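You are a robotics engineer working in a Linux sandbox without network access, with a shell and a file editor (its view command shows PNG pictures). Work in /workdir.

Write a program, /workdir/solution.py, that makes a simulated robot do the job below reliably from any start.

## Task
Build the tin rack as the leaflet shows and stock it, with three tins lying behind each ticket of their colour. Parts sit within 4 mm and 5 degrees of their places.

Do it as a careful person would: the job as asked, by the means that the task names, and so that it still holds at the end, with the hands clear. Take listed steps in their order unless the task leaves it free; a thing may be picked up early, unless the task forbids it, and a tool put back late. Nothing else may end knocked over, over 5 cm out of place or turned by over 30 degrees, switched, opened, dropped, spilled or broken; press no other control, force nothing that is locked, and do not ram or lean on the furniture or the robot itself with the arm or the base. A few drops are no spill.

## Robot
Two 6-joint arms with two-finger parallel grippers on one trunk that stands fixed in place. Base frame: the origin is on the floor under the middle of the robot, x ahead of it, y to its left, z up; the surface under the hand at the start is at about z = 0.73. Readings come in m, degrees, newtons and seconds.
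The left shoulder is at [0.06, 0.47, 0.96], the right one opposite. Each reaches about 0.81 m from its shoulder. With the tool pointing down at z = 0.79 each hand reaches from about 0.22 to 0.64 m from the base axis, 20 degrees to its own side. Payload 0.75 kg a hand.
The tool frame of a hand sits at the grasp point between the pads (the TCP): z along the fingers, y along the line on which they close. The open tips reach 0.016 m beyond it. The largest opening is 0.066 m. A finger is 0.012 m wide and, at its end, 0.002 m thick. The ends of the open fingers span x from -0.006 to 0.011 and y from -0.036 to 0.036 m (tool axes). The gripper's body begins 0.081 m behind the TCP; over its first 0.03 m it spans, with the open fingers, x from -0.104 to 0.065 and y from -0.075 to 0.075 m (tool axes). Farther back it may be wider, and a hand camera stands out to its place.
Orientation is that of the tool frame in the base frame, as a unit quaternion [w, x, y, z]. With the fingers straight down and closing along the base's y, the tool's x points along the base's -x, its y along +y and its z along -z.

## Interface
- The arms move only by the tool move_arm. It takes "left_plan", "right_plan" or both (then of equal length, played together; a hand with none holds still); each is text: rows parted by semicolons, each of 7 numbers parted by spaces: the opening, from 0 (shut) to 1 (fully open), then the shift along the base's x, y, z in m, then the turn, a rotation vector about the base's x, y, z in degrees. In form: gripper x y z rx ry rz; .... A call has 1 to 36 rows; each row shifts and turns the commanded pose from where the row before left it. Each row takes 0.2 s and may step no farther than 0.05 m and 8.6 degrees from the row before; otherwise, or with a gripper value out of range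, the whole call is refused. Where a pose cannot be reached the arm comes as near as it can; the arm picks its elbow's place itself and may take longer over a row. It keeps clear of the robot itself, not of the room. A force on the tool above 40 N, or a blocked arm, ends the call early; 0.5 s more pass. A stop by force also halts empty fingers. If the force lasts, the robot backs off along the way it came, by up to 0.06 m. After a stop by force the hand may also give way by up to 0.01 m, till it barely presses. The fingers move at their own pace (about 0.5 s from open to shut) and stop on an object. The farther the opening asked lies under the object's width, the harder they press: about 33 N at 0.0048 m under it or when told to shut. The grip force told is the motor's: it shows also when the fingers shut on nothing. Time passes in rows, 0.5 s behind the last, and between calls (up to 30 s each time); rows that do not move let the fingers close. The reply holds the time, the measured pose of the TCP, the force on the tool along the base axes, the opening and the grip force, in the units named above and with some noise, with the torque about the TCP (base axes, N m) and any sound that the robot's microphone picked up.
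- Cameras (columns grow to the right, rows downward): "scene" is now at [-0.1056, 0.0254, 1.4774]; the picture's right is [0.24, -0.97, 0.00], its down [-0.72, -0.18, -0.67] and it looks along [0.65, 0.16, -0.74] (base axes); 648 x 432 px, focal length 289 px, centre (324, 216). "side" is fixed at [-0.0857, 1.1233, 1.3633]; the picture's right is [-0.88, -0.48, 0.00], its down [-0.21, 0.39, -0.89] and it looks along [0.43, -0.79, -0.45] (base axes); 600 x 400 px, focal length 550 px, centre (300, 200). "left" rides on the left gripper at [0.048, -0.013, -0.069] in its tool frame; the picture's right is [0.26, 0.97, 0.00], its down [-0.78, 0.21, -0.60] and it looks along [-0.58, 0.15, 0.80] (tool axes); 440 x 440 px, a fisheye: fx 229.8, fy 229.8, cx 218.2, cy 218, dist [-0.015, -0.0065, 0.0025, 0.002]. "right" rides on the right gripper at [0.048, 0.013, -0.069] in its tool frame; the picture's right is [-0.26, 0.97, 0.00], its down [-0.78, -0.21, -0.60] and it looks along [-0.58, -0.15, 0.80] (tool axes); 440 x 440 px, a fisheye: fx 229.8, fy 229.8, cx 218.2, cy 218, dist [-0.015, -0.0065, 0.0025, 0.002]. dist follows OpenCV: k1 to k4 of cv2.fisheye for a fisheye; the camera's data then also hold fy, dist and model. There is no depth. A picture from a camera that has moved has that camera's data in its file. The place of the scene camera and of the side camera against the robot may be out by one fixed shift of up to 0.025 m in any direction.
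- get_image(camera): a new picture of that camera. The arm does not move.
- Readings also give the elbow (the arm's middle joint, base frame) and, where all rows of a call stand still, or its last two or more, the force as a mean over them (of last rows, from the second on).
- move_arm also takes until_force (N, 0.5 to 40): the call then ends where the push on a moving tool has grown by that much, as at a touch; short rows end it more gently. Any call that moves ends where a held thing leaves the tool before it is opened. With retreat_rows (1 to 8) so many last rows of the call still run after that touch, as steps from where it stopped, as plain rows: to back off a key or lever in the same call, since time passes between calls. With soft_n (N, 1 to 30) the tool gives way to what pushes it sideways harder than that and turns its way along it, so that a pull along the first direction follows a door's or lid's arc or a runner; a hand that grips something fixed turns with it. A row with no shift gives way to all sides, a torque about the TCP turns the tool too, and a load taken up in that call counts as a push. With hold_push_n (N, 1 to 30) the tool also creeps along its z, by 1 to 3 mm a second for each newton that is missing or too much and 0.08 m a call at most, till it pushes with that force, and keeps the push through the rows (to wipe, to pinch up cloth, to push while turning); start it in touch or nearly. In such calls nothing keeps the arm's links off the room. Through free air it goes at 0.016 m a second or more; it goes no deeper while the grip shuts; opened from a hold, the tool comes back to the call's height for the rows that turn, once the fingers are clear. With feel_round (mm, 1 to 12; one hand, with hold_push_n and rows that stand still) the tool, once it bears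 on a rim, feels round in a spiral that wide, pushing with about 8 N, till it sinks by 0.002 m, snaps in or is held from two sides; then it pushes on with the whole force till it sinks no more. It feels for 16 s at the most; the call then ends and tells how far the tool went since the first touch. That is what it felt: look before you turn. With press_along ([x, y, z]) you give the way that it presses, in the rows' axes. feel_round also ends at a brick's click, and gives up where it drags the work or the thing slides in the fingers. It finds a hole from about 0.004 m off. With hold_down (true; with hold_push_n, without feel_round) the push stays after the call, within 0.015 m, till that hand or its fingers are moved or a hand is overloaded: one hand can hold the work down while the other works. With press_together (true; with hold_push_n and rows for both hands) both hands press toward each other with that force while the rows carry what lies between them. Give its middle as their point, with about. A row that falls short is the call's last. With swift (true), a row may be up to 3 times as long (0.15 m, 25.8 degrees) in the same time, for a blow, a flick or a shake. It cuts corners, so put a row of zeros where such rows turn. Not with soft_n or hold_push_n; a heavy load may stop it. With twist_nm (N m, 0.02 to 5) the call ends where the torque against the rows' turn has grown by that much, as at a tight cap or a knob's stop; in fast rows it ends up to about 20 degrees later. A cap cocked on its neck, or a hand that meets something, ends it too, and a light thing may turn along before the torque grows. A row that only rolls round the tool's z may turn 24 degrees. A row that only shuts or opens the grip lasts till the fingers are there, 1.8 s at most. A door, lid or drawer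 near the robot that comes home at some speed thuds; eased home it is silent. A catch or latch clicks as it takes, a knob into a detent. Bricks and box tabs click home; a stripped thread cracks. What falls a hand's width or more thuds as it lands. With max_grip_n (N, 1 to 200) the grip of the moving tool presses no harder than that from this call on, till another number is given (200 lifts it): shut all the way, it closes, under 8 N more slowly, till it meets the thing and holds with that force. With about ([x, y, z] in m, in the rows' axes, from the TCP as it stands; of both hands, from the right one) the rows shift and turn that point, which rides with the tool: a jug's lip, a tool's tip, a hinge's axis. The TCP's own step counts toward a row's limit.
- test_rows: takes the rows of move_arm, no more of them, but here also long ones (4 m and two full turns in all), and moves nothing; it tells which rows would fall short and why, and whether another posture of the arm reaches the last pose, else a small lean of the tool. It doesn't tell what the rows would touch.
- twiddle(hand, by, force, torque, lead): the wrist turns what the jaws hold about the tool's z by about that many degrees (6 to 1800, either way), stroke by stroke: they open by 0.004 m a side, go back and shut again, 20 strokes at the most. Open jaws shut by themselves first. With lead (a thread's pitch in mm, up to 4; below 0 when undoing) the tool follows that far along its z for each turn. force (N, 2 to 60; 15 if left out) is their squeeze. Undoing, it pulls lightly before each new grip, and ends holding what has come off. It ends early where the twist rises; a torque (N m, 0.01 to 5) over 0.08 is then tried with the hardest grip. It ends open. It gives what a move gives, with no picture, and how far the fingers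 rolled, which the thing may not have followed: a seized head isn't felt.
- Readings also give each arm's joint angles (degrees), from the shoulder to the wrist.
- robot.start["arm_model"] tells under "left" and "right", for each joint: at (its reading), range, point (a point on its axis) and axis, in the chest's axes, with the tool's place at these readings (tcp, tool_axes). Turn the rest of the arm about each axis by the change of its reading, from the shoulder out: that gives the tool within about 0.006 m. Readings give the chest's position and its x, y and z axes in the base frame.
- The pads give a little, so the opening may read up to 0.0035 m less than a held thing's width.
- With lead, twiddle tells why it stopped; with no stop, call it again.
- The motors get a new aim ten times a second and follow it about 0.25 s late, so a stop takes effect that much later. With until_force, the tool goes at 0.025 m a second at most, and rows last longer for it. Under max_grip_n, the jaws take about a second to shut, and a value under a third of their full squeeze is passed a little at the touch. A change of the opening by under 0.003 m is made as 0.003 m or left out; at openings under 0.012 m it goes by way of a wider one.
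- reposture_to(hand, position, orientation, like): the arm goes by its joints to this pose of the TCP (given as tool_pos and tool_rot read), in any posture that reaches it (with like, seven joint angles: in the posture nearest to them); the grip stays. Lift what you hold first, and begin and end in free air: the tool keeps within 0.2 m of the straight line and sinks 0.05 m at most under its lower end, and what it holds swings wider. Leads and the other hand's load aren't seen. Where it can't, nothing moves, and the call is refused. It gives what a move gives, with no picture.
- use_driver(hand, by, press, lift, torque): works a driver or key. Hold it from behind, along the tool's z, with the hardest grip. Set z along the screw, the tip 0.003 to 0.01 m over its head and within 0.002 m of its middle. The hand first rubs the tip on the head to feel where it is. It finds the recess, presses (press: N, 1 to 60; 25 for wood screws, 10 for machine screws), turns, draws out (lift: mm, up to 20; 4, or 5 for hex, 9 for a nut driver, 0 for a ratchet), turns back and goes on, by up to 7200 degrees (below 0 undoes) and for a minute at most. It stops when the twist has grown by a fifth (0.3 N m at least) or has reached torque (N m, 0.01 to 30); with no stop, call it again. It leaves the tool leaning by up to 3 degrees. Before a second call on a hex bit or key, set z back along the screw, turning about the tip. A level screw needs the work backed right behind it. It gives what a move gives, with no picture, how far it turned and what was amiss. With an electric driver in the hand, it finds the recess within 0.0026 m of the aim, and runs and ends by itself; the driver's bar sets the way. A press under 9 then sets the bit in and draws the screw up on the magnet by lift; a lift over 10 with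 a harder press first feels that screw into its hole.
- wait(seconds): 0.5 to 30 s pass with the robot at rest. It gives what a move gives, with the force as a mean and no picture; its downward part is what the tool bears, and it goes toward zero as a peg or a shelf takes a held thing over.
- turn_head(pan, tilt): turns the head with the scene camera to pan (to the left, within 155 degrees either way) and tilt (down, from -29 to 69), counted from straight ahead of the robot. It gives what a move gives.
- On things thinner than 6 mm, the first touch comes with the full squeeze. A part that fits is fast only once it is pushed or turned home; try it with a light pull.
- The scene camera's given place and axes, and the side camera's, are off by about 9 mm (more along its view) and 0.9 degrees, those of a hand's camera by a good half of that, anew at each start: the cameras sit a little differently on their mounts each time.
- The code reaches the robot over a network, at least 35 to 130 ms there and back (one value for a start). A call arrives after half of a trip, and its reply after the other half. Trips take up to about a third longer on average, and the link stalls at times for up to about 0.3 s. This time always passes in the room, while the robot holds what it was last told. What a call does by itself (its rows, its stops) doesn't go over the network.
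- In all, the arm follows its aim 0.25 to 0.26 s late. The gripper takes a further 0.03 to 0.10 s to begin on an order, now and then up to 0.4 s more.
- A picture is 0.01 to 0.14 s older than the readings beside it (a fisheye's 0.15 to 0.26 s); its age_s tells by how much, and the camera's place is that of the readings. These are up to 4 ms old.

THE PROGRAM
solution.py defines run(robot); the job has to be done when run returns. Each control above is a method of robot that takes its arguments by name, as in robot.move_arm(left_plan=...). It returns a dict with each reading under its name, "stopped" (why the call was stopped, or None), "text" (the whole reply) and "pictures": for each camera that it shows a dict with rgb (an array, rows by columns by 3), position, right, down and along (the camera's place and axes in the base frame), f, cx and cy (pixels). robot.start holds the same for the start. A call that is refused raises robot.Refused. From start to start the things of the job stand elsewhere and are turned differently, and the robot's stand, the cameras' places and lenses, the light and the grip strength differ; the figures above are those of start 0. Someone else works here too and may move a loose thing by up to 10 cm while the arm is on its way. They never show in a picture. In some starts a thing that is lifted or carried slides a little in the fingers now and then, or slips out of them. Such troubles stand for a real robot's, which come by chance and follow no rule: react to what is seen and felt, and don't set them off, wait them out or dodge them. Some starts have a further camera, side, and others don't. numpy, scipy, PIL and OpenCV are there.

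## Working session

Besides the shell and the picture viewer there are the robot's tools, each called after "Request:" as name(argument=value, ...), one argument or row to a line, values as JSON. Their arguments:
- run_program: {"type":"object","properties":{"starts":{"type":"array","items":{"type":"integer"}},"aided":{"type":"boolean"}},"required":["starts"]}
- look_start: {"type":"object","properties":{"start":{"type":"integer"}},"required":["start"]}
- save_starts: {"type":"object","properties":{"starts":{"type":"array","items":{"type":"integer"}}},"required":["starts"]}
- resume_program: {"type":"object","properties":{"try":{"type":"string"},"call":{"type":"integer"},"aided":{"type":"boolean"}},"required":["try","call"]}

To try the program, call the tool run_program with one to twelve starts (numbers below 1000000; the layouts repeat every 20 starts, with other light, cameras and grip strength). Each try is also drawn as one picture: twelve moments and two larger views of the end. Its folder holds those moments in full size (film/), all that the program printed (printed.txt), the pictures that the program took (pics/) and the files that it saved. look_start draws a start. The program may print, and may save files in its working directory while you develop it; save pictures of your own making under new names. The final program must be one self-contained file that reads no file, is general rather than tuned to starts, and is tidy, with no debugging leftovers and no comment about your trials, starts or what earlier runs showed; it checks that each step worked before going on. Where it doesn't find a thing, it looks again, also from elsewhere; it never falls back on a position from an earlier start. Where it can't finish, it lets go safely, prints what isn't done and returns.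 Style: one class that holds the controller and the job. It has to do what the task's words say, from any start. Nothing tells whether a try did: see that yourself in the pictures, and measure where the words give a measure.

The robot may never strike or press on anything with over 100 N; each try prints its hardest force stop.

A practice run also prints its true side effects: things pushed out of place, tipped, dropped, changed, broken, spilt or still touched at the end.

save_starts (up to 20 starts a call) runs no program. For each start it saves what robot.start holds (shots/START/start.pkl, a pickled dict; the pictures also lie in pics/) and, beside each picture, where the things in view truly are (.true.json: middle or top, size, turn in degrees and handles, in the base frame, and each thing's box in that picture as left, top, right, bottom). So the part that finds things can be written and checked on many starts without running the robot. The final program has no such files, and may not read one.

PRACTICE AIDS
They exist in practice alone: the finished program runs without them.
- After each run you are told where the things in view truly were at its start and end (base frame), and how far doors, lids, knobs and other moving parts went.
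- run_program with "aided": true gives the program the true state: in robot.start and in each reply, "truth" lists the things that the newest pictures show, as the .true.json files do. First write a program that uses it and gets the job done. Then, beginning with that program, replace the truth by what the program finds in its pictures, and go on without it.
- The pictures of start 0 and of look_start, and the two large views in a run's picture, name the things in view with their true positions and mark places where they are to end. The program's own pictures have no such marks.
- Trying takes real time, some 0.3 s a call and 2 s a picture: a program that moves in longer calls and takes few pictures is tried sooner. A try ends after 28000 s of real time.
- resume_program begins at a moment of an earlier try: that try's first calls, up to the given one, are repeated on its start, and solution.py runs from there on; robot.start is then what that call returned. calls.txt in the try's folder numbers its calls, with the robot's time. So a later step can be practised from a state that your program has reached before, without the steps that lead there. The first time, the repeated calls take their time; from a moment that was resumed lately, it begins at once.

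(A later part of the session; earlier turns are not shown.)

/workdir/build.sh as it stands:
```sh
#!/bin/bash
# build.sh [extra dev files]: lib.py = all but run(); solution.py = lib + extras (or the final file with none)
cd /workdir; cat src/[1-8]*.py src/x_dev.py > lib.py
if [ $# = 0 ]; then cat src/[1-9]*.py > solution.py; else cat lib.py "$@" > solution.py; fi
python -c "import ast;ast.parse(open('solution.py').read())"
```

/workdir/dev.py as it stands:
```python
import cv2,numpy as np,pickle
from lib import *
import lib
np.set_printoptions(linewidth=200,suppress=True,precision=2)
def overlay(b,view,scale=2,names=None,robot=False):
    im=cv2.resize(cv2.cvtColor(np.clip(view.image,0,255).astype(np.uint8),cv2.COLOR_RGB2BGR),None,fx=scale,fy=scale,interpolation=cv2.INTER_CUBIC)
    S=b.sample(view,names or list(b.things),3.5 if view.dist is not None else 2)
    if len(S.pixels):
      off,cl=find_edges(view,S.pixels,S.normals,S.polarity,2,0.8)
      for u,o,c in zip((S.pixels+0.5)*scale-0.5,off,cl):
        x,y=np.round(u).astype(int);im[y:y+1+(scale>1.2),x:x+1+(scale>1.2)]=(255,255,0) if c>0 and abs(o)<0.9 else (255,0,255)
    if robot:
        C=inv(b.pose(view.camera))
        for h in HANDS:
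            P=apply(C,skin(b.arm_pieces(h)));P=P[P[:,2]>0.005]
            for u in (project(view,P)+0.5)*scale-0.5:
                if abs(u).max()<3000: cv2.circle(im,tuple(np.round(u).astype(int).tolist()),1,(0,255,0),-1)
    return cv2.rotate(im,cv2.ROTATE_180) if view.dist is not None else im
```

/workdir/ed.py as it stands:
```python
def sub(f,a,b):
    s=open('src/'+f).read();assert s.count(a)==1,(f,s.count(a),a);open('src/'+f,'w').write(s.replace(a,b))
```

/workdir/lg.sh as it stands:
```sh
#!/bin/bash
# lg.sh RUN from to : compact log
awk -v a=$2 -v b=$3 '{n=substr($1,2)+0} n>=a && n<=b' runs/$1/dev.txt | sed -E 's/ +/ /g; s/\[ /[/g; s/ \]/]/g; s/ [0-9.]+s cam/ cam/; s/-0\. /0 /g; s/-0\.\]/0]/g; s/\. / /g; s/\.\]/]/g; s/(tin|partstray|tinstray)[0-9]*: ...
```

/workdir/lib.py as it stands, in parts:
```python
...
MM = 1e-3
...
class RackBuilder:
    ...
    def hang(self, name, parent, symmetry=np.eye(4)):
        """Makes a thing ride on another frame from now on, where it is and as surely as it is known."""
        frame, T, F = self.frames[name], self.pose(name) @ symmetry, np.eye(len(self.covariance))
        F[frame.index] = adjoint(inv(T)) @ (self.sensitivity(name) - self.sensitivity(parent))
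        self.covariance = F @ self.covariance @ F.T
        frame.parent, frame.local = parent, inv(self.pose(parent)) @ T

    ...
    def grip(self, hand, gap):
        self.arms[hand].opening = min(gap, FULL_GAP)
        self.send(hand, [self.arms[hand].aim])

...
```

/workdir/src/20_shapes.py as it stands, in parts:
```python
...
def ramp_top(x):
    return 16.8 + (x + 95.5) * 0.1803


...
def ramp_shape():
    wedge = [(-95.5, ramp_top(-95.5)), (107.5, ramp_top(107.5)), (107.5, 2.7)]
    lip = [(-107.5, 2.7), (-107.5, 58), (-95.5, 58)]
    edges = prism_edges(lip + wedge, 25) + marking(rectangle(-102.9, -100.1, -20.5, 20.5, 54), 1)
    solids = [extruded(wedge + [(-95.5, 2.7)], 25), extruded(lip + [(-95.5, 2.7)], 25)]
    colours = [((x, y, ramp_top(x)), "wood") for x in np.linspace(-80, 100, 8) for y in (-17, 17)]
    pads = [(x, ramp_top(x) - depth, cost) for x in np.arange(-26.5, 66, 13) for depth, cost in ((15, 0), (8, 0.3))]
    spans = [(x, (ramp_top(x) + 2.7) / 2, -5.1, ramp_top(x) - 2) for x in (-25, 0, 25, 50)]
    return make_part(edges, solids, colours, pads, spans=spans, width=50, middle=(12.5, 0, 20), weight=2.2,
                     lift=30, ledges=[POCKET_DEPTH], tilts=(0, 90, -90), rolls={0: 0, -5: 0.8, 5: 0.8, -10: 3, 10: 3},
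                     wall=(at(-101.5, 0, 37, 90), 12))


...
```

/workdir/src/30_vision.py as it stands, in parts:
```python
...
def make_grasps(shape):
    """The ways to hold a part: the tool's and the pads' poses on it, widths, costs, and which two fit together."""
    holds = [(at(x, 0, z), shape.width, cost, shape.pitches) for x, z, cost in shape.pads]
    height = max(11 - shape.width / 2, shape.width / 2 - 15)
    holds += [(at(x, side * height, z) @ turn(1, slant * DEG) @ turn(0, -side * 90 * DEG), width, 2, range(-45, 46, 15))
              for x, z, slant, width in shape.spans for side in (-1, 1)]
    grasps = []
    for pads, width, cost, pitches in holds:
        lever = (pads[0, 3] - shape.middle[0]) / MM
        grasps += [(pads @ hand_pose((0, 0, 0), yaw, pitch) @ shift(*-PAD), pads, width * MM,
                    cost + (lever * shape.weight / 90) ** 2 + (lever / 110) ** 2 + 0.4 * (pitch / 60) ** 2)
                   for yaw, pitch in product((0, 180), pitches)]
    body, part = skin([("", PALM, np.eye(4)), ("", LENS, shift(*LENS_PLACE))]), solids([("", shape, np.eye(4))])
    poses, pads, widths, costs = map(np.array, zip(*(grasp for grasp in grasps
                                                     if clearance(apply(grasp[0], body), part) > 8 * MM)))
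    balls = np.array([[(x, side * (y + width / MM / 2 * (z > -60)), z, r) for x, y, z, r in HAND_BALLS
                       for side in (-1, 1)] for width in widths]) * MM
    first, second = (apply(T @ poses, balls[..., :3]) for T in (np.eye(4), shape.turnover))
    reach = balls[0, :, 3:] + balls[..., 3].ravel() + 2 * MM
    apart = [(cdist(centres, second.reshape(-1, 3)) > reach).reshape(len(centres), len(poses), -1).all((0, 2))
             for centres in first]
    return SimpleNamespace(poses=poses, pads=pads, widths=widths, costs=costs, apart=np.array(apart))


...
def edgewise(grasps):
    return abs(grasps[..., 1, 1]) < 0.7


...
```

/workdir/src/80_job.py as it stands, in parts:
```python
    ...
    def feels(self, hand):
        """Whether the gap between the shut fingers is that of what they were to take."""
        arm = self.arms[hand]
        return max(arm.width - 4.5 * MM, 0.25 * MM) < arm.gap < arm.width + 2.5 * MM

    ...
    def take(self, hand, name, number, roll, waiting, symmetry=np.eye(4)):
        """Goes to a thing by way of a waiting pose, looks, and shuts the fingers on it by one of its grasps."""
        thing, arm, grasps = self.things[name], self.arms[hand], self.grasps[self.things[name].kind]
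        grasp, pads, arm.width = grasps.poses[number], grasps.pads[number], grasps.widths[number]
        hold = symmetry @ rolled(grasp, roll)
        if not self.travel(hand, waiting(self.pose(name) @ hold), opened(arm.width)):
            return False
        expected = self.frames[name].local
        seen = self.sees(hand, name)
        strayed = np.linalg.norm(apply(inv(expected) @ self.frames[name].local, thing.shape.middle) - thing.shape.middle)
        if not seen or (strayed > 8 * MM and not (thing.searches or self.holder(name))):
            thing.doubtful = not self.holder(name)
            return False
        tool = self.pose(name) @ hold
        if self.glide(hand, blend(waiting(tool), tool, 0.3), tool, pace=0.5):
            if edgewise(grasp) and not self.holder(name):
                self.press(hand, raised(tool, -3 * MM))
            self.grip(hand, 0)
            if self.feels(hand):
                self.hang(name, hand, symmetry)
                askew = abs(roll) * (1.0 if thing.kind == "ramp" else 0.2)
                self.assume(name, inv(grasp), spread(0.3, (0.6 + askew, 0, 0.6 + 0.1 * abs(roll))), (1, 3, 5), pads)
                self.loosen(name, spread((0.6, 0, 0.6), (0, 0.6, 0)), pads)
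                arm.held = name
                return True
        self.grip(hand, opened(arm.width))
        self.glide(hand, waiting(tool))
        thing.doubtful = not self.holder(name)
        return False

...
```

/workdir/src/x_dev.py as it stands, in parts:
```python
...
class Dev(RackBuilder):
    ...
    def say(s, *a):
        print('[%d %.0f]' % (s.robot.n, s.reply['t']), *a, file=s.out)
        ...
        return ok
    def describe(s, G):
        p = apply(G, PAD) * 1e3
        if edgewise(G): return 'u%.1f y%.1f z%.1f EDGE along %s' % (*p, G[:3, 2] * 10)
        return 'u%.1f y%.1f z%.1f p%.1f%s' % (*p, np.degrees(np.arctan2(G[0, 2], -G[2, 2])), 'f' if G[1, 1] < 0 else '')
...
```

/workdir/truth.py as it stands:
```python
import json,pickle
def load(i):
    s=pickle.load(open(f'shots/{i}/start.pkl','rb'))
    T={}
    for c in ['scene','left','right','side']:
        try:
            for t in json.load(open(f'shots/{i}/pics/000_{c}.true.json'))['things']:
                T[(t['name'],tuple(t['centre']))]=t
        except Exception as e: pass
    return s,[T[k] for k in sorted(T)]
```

```bash
cd /workdir; cat show.py showm.py t_raw.py; ls runs | tail -30; ls runs/016_start21 | head -30
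```

```text
"""show.py RUN out.png scale call...  : overlays of looks (suffix b = state before)"""
import sys,glob
from dev import *
from truth import load
def builder(state):
    b=RackBuilder.__new__(Dev)
    Dev.restore(b,state);b.out=sys.stdout;b.robot=SimpleNamespace(n=0)
    return b
def get(run,call):
    d=pickle.load(open('runs/%s/look_%d.pkl'%(run,call),'rb'));return d,make_view(d['picture'],d['camera'])
def tile(ims,cols):
    h=max(i.shape[0] for i in ims);w=max(i.shape[1] for i in ims)
    ims=[np.pad(i,((0,h-i.shape[0]),(0,w-i.shape[1]),(0,0))) for i in ims]
    ims+=[np.zeros_like(ims[0])]*(-len(ims)%cols)
    return np.vstack([np.hstack(ims[i:i+cols]) for i in range(0,len(ims),cols)])
if __name__=='__main__':
    run,scale=sys.argv[1],float(sys.argv[2]);ims=[]
    for c in sys.argv[3:]:
        raw=c.endswith('r');rob=c.endswith('g')
        d,v=get(run,int(c.rstrip('brg')));b=builder(d['before' if c.endswith('b') else 'after'])
        if raw:
            im=cv2.resize(cv2.cvtColor(d['picture']['rgb'],cv2.COLOR_RGB2BGR),None,fx=scale,fy=scale,interpolation=cv2.INTER_CUBIC)
            if v.dist is not None: im=cv2.rotate(im,cv2.ROTATE_180)
        else: im=overlay(b,v,scale,robot=rob)
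        im=np.ascontiguousarray(im);cv2.putText(im,c+' '+d['camera'][0],(3,18),0,0.6,(255,255,255),2);ims.append(im)
    cv2.imwrite('v/s.png',tile(ims,max(1,min(len(ims),int(1800/ims[0].shape[1])))))
"""showm.py scale RUN:call[b|r|g|n] ... : overlays from several runs; n = replay with the present code"""
from show import *
scale=float(sys.argv[1]);ims=[]
for a in sys.argv[2:]:
    run,c=a.split(':');d,v=get(run,int(c.rstrip('brgn')));b=builder(d['before' if c[-1] in 'bn' else 'after'])
    if c[-1]=='n': RackBuilder.study(b,v,d['single']);print(a,{n:v.matches[n] for n in d['single']})
    if c[-1]=='r':
        im=cv2.resize(cv2.cvtColor(d['picture']['rgb'],cv2.COLOR_RGB2BGR),None,fx=scale,fy=scale,interpolation=cv2.INTER_CUBIC)
        if v.dist is not None: im=cv2.rotate(im,cv2.ROTATE_180)
    else: im=overlay(b,v,scale,robot=c[-1]=='g')
    im=np.ascontiguousarray(im);cv2.putText(im,a[4:]+' '+d['camera'][0],(3,18),0,0.6,(255,255,255),2);ims.append(im)
cv2.imwrite('v/s.png',tile(ims,max(1,min(len(ims),int(1800/ims[0].shape[1])))))
import sys,glob
from show import *
ims=[]
for a in sys.argv[2:]:
    run,c=a.split(':');run='016_start'+run if '_' not in run else run
    cs=sorted(int(f.split('_')[-1][:-4]) for f in glob.glob('runs/%s/look_*.pkl'%run));c=min(k for k in cs if k>=int(c))
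    d,v=get(run,c);s=float(sys.argv[1])
    im=cv2.resize(cv2.cvtColor(d['picture']['rgb'],cv2.COLOR_RGB2BGR),None,fx=s,fy=s,interpolation=cv2.INTER_CUBIC)
    if v.dist is not None: im=cv2.rotate(im,cv2.ROTATE_180)
    im=np.ascontiguousarray(im);cv2.putText(im,'%s:%d'%(run[4:],c),(3,18),0,0.6,(255,255,255),2);ims.append(im)
cv2.imwrite('v/s.png',tile(ims,max(1,min(len(ims),int(1800/ims[0].shape[1])))))
013_start72
013_start73
013_start75
013_start76
013_start87
014_start107
014_start127
014_start147
014_start61
014_start62
014_start64
014_start65
014_start67
014_start68
014_start69
014_start74
014_start76
015_start68
016_start20
016_start21
016_start23
016_start24
016_start25
016_start26
016_start28
016_start29
016_start30
016_start31
016_start32
016_start33
calls.txt
dev.txt
film
film.png
look_101.pkl
look_103.pkl
look_11.pkl
look_110.pkl
look_112.pkl
look_114.pkl
look_121.pkl
look_123.pkl
look_125.pkl
look_13.pkl
look_132.pkl
look_134.pkl
look_136.pkl
look_143.pkl
look_145.pkl
look_146.pkl
look_147.pkl
look_148.pkl
look_15.pkl
look_17.pkl
look_19.pkl
look_21.pkl
look_23.pkl
look_25.pkl
look_29.pkl
look_3.pkl
```

```bash
cd /workdir; rm src/x_resume.py; ./build.sh; ./lg.sh 016_start21 66 104 170; grep -h -A3 "EDGE" runs/01[56]*/dev.txt | grep -E "TAKE|took" | head -0; grep -E "TAKE.*EDGE|took|MISSED" runs/016_start{21,30,24}/dev.txt runs/015_start68/dev.txt | grep -A1 EDGE | cut -c6-150 | head -40
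```

```text
[66 133] took gap 50.3 force 33 u14.3 y0.0 z26.7 p15.2
[67 135] l touch [471 352 800] err [-0.7 0.7 -1.4] [0.2 0.4 0.2] F [-0.8 0.6 -7.4] gap 50.3 
[68 135] look left cam [-0.1 0 -0.3][0 0 0] ramp4:70/0.84 ramp 4[0.3 -1.4 0.2][-2.9 -0.2 0.5] 
[68 135] PLACE left ramp 4 u14.0 y-0.1 z26.5 p15.0
[69 140] r move [360 -521 1021] err [0.2 -0.7 0.9] [0 -0.1 -0.2] F [6.4 -0.9 1.7] gap 66.0 
[70 143] l move [440 182 872] err [0.8 -0.1 1.1] [0 -0.2 0] F [-5.7 4.7 -2.3] gap 50.3 off [-6.2 156.4 103][-4.2 8.2 -74]
[70 143] DROP ramp 4 [429.9 196.8 836.8][-4.4 8 -70.5]
[72 146] LOST ramp 4
[73 147] l move [440 182 912] err [-0.2 -0.2 -0.3] [0.2 0.3 0] F [0.9 -0.6 -4.9] gap 0.0 
[73 147] MARK search ramp 4
[74 149] l move [422 230 929] err [0.3 -0.2 0.8] [0 -0.2 -0.3] F [7.5 -5 -0.4] gap 65.9 
[75 149] look left cam [0.1 -0.1 0.2][0 0 0] base:111/0.59 ramp2:78/0.46 
[75 149] best fit 44.3 [401.8 237.5 768.7][-47.9 85.8 -104.1]
[76 168] l move [318 213 933] err [0 0.2 0.2] [-0.1 -0.1 -0.2] F [3.5 -3.9 -0.7] gap 65.9 
[77 168] look left cam [-0.2 -0.3 0.1][0 0 -0.1] base:178/0.85 
[77 168] best fit 15.6 [408.7 234.3 761.8][-42.8 76.4 -108.2]
[78 186] l move [413 305 929] err [-1 0 -0.1] [0.1 0.2 -0.1] F [-5.8 0.3 0.2] gap 65.9 
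[79 186] look left cam [-0.5 0 0][0.1 0 0.3] base:94/0.87 
[79 186] best fit -3.5 [442.9 34.5 736.2][-10.7 3.8 8.1]
[79 186] FOUND ramp 4 moved [-23.1 37.5 -72.9][3.1 66.9 -50.1] at [407 234.1 763.8][-43.1 76.2 -109.2]
[79 186] TAKE left ramp 4 u25.0 y-10.0 z20.6 EDGE along [0 10 0] roll 0
[80 199] l move [397 211 846] err [-0.1 -0.2 1.3] [0.2 -0.5 -0.6] F [1.9 0.5 2.1] gap 49.0 
[81 199] look left cam [0.2 -0.1 -0.2][-0.1 0 -0.1] base:135/0.94 ramp4:75/0.59 ramp 4[0.4 -1.3 -0.3][0.1 0.2 -0.6] 
[82 201] l move [401 207 793] err [-0.8 1.4 -0.1] [0.2 0.3 0.2] F [-4.5 3.9 2.7] gap 49.0 
[83 203] l touch [399 207 785] err [1.5 -1.2 1.9] [-0.5 -0.4 0.1] F [1.8 -1.4 4.6] gap 48.7 
[86 208] l move [396 213 846] err [-0.5 1.4 -0.7] [0.2 0.3 -0.2] F [0.2 -0.4 -4.4] gap 48.7 
[86 208] MISSED gap 48.7 force 0 
[86 208] MARK search ramp 4
[87 212] l move [384 251 929] err [0.8 1.1 0.9] [0 -0.1 0.2] F [-0.1 0.4 -3.9] gap 65.8 
[88 212] look left cam [0.2 0.2 0.4][-0.1 0 0] base:171/0.89 
[88 212] best fit 39.0 [405.9 237.7 766][-40.6 83.9 -112.5]
[89 226] l move [320 212 933] err [0.7 -0.4 1.3] [-0.2 0.1 0.1] F [4.2 -5.5 -0.5] gap 65.8 
[90 226] look left cam [-0.1 -0.2 -0.2][0 0 0.1] base:179/0.83 
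[90 226] best fit 27.3 [405.4 236.9 766.4][-40.6 83.9 -112.6]
[90 226] FOUND ramp 4 moved [-0.5 3.1 1][2.9 2 -6.6] at [405.8 237.4 766][-40.4 83.9 -112.3]
[90 226] TAKE left ramp 4 u50.0 y-10.0 z22.9 EDGE along [-2.6 9.7 -0.2] roll 0
[91 242] l move [374 187 848] err [0.2 0.1 0.2] [0 0.1 0.1] F [-5.7 3.9 0.6] gap 52.7 
[92 242] look left cam [0 0.3 -0.2][-0.1 0 0] base:177/0.94 ramp4:81/0.85 
[93 244] l move [382 187 795] err [0.4 1.1 0.9] [0.1 0 -0.1] F [0.8 -1 4.1] gap 52.7 
[94 245] l touch [379 190 785] err [0.5 0.2 0.6] [-0.3 -0.4 0.2] F [1.6 -1 3.8] gap 52.8 
[97 251] l move [374 187 846] err [-0.3 0.8 -1.2] [0.3 0.1 0] F [0.9 -0.4 -4.5] gap 52.9 
[97 251] MISSED gap 52.9 force 0 
[97 251] MARK search ramp 4
[98 255] l move [380 252 928] err [-0.9 -0.8 -0.1] [-0.1 0 0] F [4.3 -3.4 -1.5] gap 65.9 
[99 255] look left cam [0.6 0 0.3][0.1 -0.2 -0.2] base:157/0.91 partstray:51/0.45 
[99 255] best fit 56.4 [405.5 239.5 765.3][-37.9 89 -114.7]
[100 270] l move [318 215 930] err [0.7 1.2 -0.6] [-0.2 0.1 0.1] F [4.9 -6 0.2] gap 65.9 
[101 270] look left cam [-0.1 -0.4 -0.2][0 0 0] base:175/0.81 divider9:35/0.46 divider10:34/0.47 
[101 270] best fit 38.5 [405 239 766.1][-37.8 88.9 -114.9]
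[101 270] FOUND ramp 4 moved [-0.4 1.9 -0.7][1.5 1.1 -5] at [405.5 239.3 765.3][-37.8 89 -114.6]
[101 270] TAKE left ramp 4 u25.0 y-10.0 z20.6 EDGE along [-2.6 9.7 -0.2] roll 0
[102 283] l move [392 212 845] err [0.3 -0.6 -0.1] [-0.1 0 0] F [-4.5 4 1.7] gap 49.0 
[103 283] look left cam [-0.1 0.4 0][0 0.1 0.1] base:94/0.88 ramp4:132/0.73 ramp 4[-0.1 0.4 0.2][0.1 0.1 0] 
[104 286] l move [400 212 791] err [1 0.2 0.4] [-0.1 0 0.3] F [1.1 -0.9 1.8] gap 49.0 
016_start21/dev.txt:[79 186] TAKE left ramp 4 u25.0 y-10.0 z20.6 EDGE along [ 0. 10. -0.] roll 0
016_start21/dev.txt:[86 208] MISSED gap 48.7 force 0 
016_start21/dev.txt:[90 226] TAKE left ramp 4 u50.0 y-10.0 z22.9 EDGE along [-2.6  9.7 -0.2] roll 0
016_start21/dev.txt:[97 251] MISSED gap 52.9 force 0 
016_start21/dev.txt:[101 270] TAKE left ramp 4 u25.0 y-10.0 z20.6 EDGE along [-2.6  9.7 -0.2] roll 0
016_start21/dev.txt:[108 292] MISSED gap 48.5 force 0 
016_start21/dev.txt:[112 310] TAKE left ramp 4 u25.0 y-10.0 z20.6 EDGE along [-7.   7.1 -0.6] roll 0
016_start21/dev.txt:[119 336] MISSED gap 48.6 force 0 
016_start21/dev.txt:[123 360] TAKE left ramp 4 u25.0 y-10.0 z20.6 EDGE along [-7.   7.1 -0.6] roll 0
016_start21/dev.txt:[130 388] MISSED gap 48.2 force 0 
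016_start21/dev.txt:[134 411] TAKE left ramp 4 u50.0 y-10.0 z22.9 EDGE along [2.6 9.7 0.2] roll 0
016_start21/dev.txt:[141 434] MISSED gap 53.2 force 0 

016_start30/dev.txt:[82 214] TAKE right ramp 4 u0.0 y10.0 z18.4 EDGE along [ 7.  -7.1  0.6] roll 5
016_start30/dev.txt:[90 243] MISSED gap 44.1 force 0 
016_start30/dev.txt:[95 268] TAKE right ramp 4 u0.0 y-10.0 z18.4 EDGE along [7.  7.1 0.6] roll 0
016_start30/dev.txt:[98 290] MISSED gap 44.1 force 0 
016_start30/dev.txt:[139 614] TAKE left ramp 4 u50.0 y10.0 z22.9 EDGE along [ 2.6 -9.7  0.2] roll 0
016_start30/dev.txt:[141 631] MISSED gap 53.0 force 0 
016_start30/dev.txt:[149 681] TAKE right ramp 4 u0.0 y10.0 z18.4 EDGE along [ 5.  -8.7  0.4] roll 5
016_start30/dev.txt:[152 703] MISSED gap 44.1 force 0 
016_start30/dev.txt:[161 763] TAKE right ramp 4 u0.0 y10.0 z18.4 EDGE along [ 5.  -8.7  0.4] roll 5
016_start30/dev.txt:[164 784] MISSED gap 44.1 force 0 
016_start30/dev.txt:[175 861] TAKE right ramp 4 u0.0 y10.0 z18.4 EDGE along [ 5.  -8.7  0.4] roll 0
016_start30/dev.txt:[183 892] MISSED gap 44.1 force 0 

016_start24/dev.txt:[109 422] TAKE left ramp 4 u0.0 y10.0 z18.4 EDGE along [  0. -10.  -0.] roll 0
016_start24/dev.txt:[116 448] MISSED gap 44.4 force 0 
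016_start24/dev.txt:[122 486] TAKE left ramp 4 u25.0 y10.0 z20.6 EDGE along [ 2.6 -9.7  0.2] roll 0
016_start24/dev.txt:[129 511] MISSED gap 49.2 force 0 
016_start24/dev.txt:[133 531] TAKE left ramp 4 u25.0 y10.0 z20.6 EDGE along [ 5.  -8.7  0.4] roll 0
016_start24/dev.txt:[140 559] MISSED gap 48.8 force 0 
016_start24/dev.txt:[148 618] TAKE left ramp 4 u0.0 y10.0 z18.4 EDGE along [  0. -10.  -0.] roll 0
016_start24/dev.txt:[153 638] took gap 30.3 force 26 u-4.0 y-0.0 z18.0 EDGE along [ -0.1 -10.   -0. ]
016_start24/dev.txt:[161 652] took gap 49.6 force 26 u37.8 y0.0 z25.3 p-29.9

015_start68/dev.txt:[89 251] TAKE left ramp 2 u0.0 y-10.0 z18.4 EDGE along [7.  7.1 0.6] roll 0
015_start68/dev.txt:[95 268] took gap 34.1 force 33 u-6.7 y1.0 z17.8 EDGE along [6.8 7.3 0.6]
015_start68/dev.txt:[103 284] took gap 50.3 force 32 u26.3 y-0.0 z21.3 p15.3f
```

```bash
cd /workdir; sed -n 86,96p runs/016_start21/calls.txt | cut -c1-260
```

```text
86 207.9 s move_arm
87 212.0 s move_arm
88 212.0 s get_image
89 225.5 s move_arm
90 225.6 s get_image
91 241.5 s move_arm
92 241.5 s get_image
93 243.8 s move_arm
94 245.4 s move_arm
95 246.9 s move_arm
96 249.0 s move_arm
```

```bash
cd /workdir; cat > e.py <<'EOF'
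from ed import sub
sub('20_shapes.py', '''    spans = [(x, (ramp_top(x) + 2.7) / 2, -5.1, ramp_top(x) - 2) for x in (-25, 0, 25, 50)]''',
 '''    spans = [(x, ramp_top(x) / 2, -5.1, ramp_top(x) + 1) for x in (-25, 0, 25, 50)]''')
sub('30_vision.py', 'height = max(11 - shape.width / 2, shape.width / 2 - 15)', 'height = max(11 - shape.width / 2, shape.width / 2 - 11)')
sub('80_job.py', '''            self.grip(hand, 0)
            if self.feels(hand):
                self.hang(name, hand, symmetry)''', '''            self.grip(hand, 0)
            if edgewise(grasp):
                arm.width = np.clip(arm.gap, arm.width - 2 * MM, arm.width + 5 * MM)
            if self.feels(hand):
                self.hang(name, hand, symmetry)''')
sub('x_dev.py', '''    def describe(s, G):''', '''    def grip(s, hand, gap):
        super().grip(hand, gap)
        if gap == 0: s.say('shut', '%.1f' % (s.arms[hand].gap * 1e3))
    def describe(s, G):''')
EOF
python e.py; ./build.sh
for r in 016_start{20,21,23,24,25,26,28,29,30,31,32,33}; do echo "== $r: $(grep -E 'MARK search (ramp|tin)|best fit|FOUND' runs/$r/dev.txt | awk '/MARK search/{on=($5=="ramp"||$5=="tin"); if(on) printf " |%s%s ", $5,$6; next} /FOUND/{if(on) printf "%s ", ($3=="NOT"?"NO":"ok"); on=0; next} on{printf "%s:%d ", substr($1,2), $5}' | cut -c1-330)"; done
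```

```text
== 016_start20:  |ramp3 35:32 37:46 ok  |tin13 524:14 526:34 ok 
== 016_start21:  |ramp4 75:44 77:15 79:-3 ok  |ramp4 88:39 90:27 ok  |ramp4 99:56 101:38 ok  |ramp4 110:48 112:24 ok  |ramp4 121:50 123:36 ok  |ramp4 132:53 134:44 ok  |ramp4 143:51 145:32 ok 
== 016_start23:  |ramp3 35:26 37:6 ok  |tin17 338:0 340:0 342:0 344:-1 346:0 348:0 350:-3 352:0 354:0 356:0 358:0 360:0 362:0 364:0 366:0 368:-2 370:0 372:0 374:0 376:0 378:0 380:0 382:0 384:0 386:0 388:0 390:0 392:0 394:0 396:0 NO 
== 016_start24:  |ramp4 78:21 81:11 83:1 85:1 87:21 89:22 91:10 93:0 95:-1 97:-26 99:18 101:11 103:0 105:0 107:11 109:17 ok  |ramp4 118:23 120:7 122:20 ok  |ramp4 131:29 133:5 ok  |ramp4 142:19 144:10 146:7 148:12 ok 
== 016_start25:  |ramp2 56:26 58:37 60:24 ok  |tin18 397:-4 399:0 401:0 403:-2 405:0 407:-9 410:-5 412:-3 414:-1 416:0 418:0 420:0 422:0 424:0 426:0 428:-3 430:0 432:0 434:0 436:0 438:0 440:0 442:0 444:0 446:0 448:0 450:0 452:1 454:0 456:1 NO 
== 016_start26:  |ramp3 66:37 68:50 ok 
== 016_start28:  |ramp4 89:24 91:30 ok  |tin13 363:31 365:26 ok  |tin17 447:21 449:46 ok 
== 016_start29:  |ramp3 35:21 37:33 ok 
== 016_start30:  |ramp4 75:15 78:11 80:23 82:11 ok  |ramp4 93:18 95:18 ok  |ramp4 101:26 103:21 105:22 107:14 109:16 111:16 113:1 115:0 117:37 119:20 121:21 123:12 125:5 127:20 129:16 131:21 133:26 135:13 137:28 139:23 ok  |ramp4 143:11 145:16 147:20 149:22 ok  |ramp4 155:14 157:24 159:21 161:12 ok  |ramp4 167:18 169:17 171:21 173:17 175:12 ok 
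== 016_start31:  |ramp2 56:31 58:35 ok  |ramp2 67:26 69:23 71:21 ok  |tin13 380:16 382:29 ok 
== 016_start32:  |ramp3 34:43 36:39 ok  |ramp2 71:-3 73:1 75:8 77:5 80:-6 82:8 84:-9 86:3 89:0 91:-10 93:15 95:-15 97:1 99:-5 101:11 103:-8 106:-1 109:1 111:0 113:3 115:4 117:0 119:0 121:0 124:0 126:1 128:13 130:-6 133:0 135:4 137:-2 139:0 141:-3 143:1 145:12 147:0 149:1 151:6 153:-1 155:6 157:0 159:10 161:7 163:0 165:16 167:0 169:0 171:3 173:2
== 016_start33:  |ramp3 35:-2 37:-16 39:0 41:21 43:-9 46:0 48:0 50:5 53:9 56:3 58:0 60:-3 63:-12 65:21 67:17 ok  |tin16 453:0 455:0 457:0 459:-3 461:0 463:0 465:0 467:0 470:-5 472:0 474:0 476:0 478:0 480:0 482:0 484:0 486:0 488:-3 490:0 492:0 494:0 496:0 498:0 500:0 502:0 504:0 506:0 508:0 510:0 512:0 NO 
```

```bash
cd /workdir; export OMP_NUM_THREADS=1 OPENBLAS_NUM_THREADS=1; python t_raw.py 0.9 32:71 32:75 32:93 33:35 33:41 33:65 30:75 30:117 24:78 24:89 23:338 33:453
```

```text
(no output)
```

View /workdir/v/s.png

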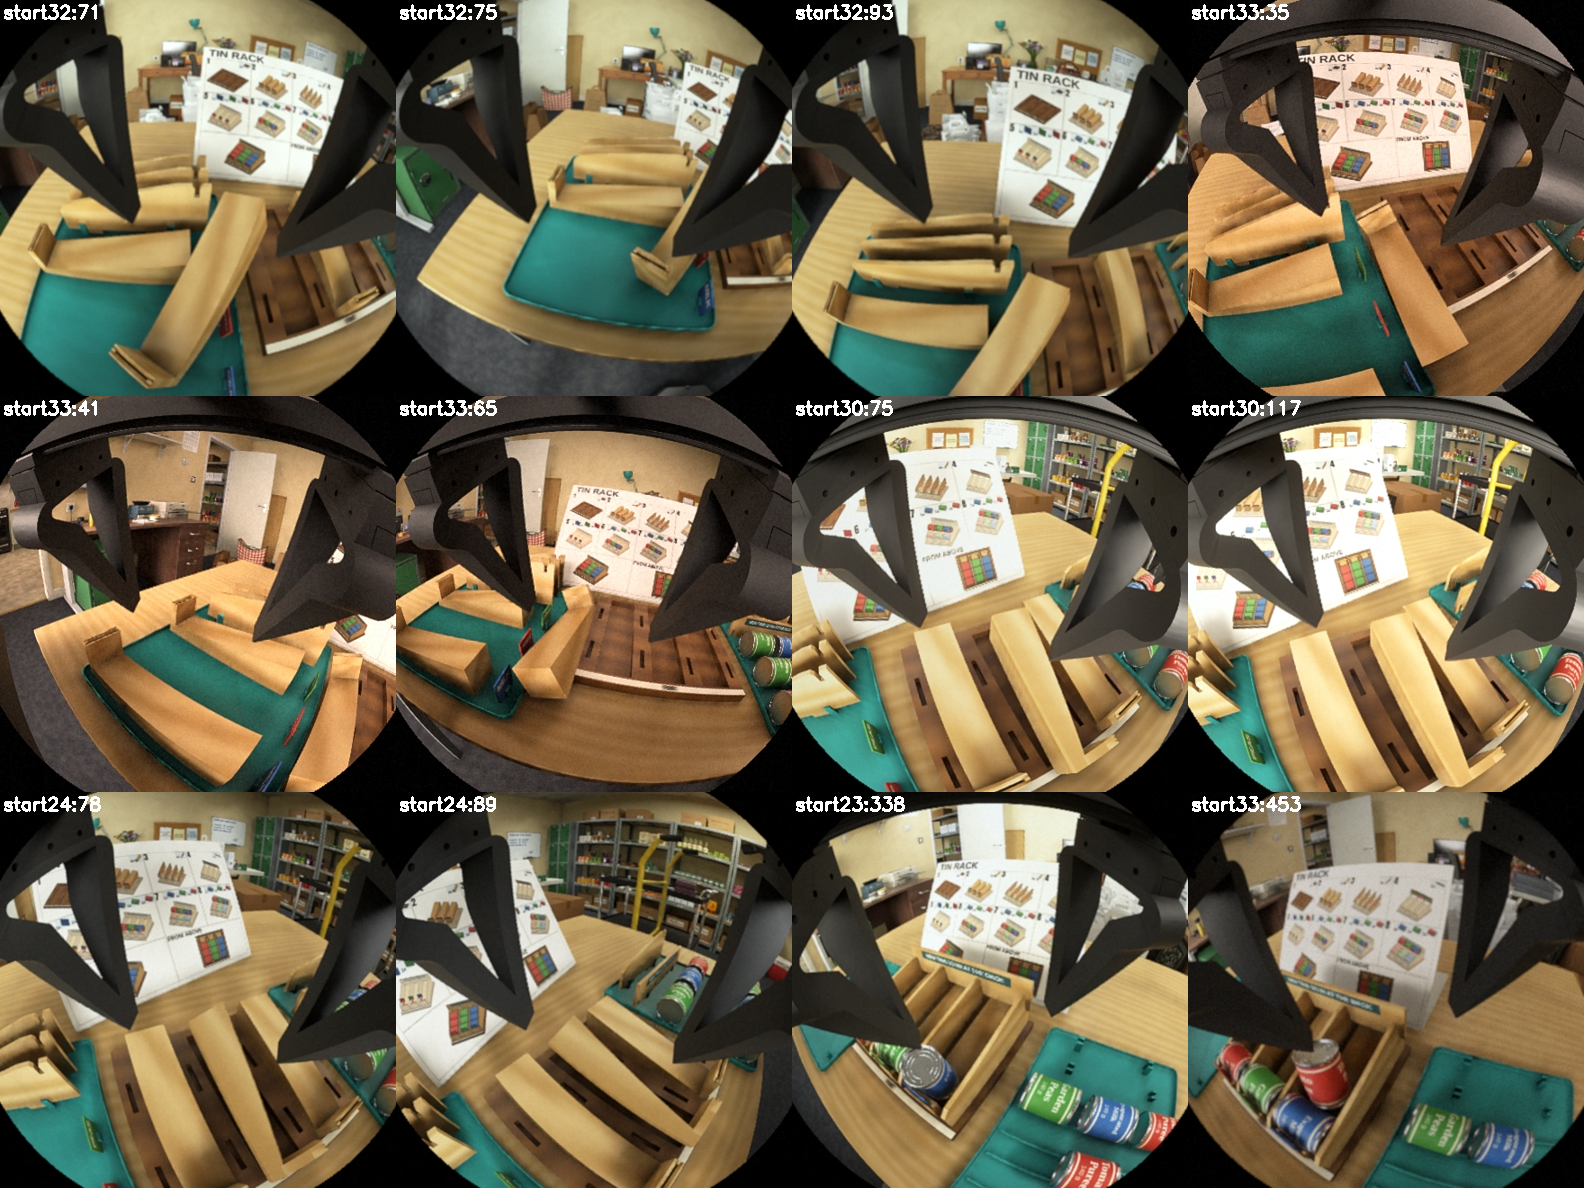

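```bash
cd /workdir; for a in "016_start24 78 109" "016_start30 101 139"; do set -- $a; ./lg.sh $1 $2 $3 200 | grep -E "best fit|FOUND" | cut -c1-75 | paste - - ; done; ./lg.sh 016_start24 153 156 150
```

```text
[78 173] best fit 21.0 [497.7 73.6 765.3][77 -1 -6.2]	[81 193] best fit 11.7 [483.7 38.7 778.4][-113.5 14.3 -9.5]
[83 210] best fit 1.0 [464 48.2 774.8][-104.1 9.7 -11.6]	[85 224] best fit 1.3 [494.6 44.6 740.4][-5.3 3.8 -0.1]
[87 238] best fit 21.0 [499.6 81.5 771][90.5 -1.2 -6.6]	[89 252] best fit 22.4 [511.6 177.2 740.4][-3.4 4.1 -2.7]
[91 267] best fit 10.8 [397.1 224.4 754.4][81.1 -1.1 -2.5]	[93 280] best fit -0.4 [500 42.7 736.5][-15.9 3.4 1.4]
[95 297] best fit -1.8 [438.9 174.4 755.1][-96.5 10.7 -9.5]	[97 313] best fit -26.5 [464.9 167.1 755][-90 3.1 -3.1]
[99 333] best fit 18.7 [499 78.4 769.5][82.4 -1.2 -6.6]	[101 352] best fit 11.1 [461.8 0.3 768.5][4.4 123.8 126.2]
[103 372] best fit -0.0 [512.5 366.3 734.3][3.9 -3.9 -89.7]	[105 387] best fit -0.0 [512.5 366.3 734.3][3.9 -3.9 -89.7]
[107 405] best fit 11.6 [498.8 75.7 766.8][77.6 -0.4 -6.2]	[109 422] best fit 17.3 [498 72.5 763.6][72.2 -0.6 -6.6]
[109 422] FOUND ramp 4 moved [-8.1 -2.5 -61.1][69.1 -10.5 4.9] at [498 72.5	
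[101 301] best fit 26.7 [413.8 13.2 782.6][-89.8 16.8 -15.7]	[103 314] best fit 21.3 [408.9 10.3 777.1][-89.9 12.8 -20.6]
[105 333] best fit 22.6 [434.7 42.2 768.4][86.7 -8.2 -6]	[107 349] best fit 14.4 [354.4 126.2 798.8][-1.4 0.8 -5.6]
[109 368] best fit 16.7 [434.8 43.3 768.9][88.7 -9.4 -5.9]	[111 385] best fit 16.0 [417 12.7 778.4][-91 15 -16.8]
[113 402] best fit 1.5 [553.8 354.4 728.9][2.3 0 99.1]	[115 418] best fit -0.0 [410.6 10 775.8][-90 13.5 -19.8]
[117 436] best fit 37.7 [417.2 12.2 781.2][-90.1 16.3 -16.1]	[119 452] best fit 20.7 [409.5 9.7 777.4][-89.8 13.2 -20.1]
[121 468] best fit 21.6 [435.7 41.4 768.7][85.8 -7.9 -7.7]	[123 485] best fit 12.8 [352.6 126.2 802.2][-4.8 2.8 -7.3]
[125 502] best fit 5.4 [416.8 11 775.8][-90.2 10.9 -19.3]	[127 516] best fit 20.3 [436.2 41.9 770][86.6 -7.7 -8.6]
[129 534] best fit 16.0 [436.1 42.9 770.1][87.5 -7.9 -8.8]	[131 549] best fit 21.0 [409.5 9.2 778.2][-89.5 14.2 -18.9]
[133 567] best fit 26.5 [417.2 13.3 777.8][-92 16.7 -16.1]	[135 583] best fit 13.7 [352.2 127.8 800.4][-2.9 0.3 -5.5]
[137 600] best fit 28.4 [434.9 43.6 772.8][88.5 -7.8 -8.9]	[139 614] best fit 23.8 [436.2 42.7 770.4][88.2 -7.8 -8.8]
[139 614] FOUND ramp 4 moved [24.9 32.5 -5.6][172.6 -48.7 6.6] at [435.5 42	
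[153 638] took gap 30.3 force 26 u-4.0 y-0.0 z18.0 EDGE along [-0.1 -10 0]
[154 640] l touch [473 69 804] err [-0.4 0.8 -1.9] [0.2 0.2 0.1] F [-0.9 1.2 -5.7] gap 30.3 
[155 640] look left cam [0.2 -0.2 -0.5][0 0 0] base:116/0.99 ramp4:50/0.70 ramp 4[17.5 4.1 1.6][0.2 -0.4 0.9] 
[156 644] l move [439 -82 901] err [-1 0.4 -0.6] [0.3 0.1 -0.1] F [8.7 -9.6 -4.4] gap 30.3 
```

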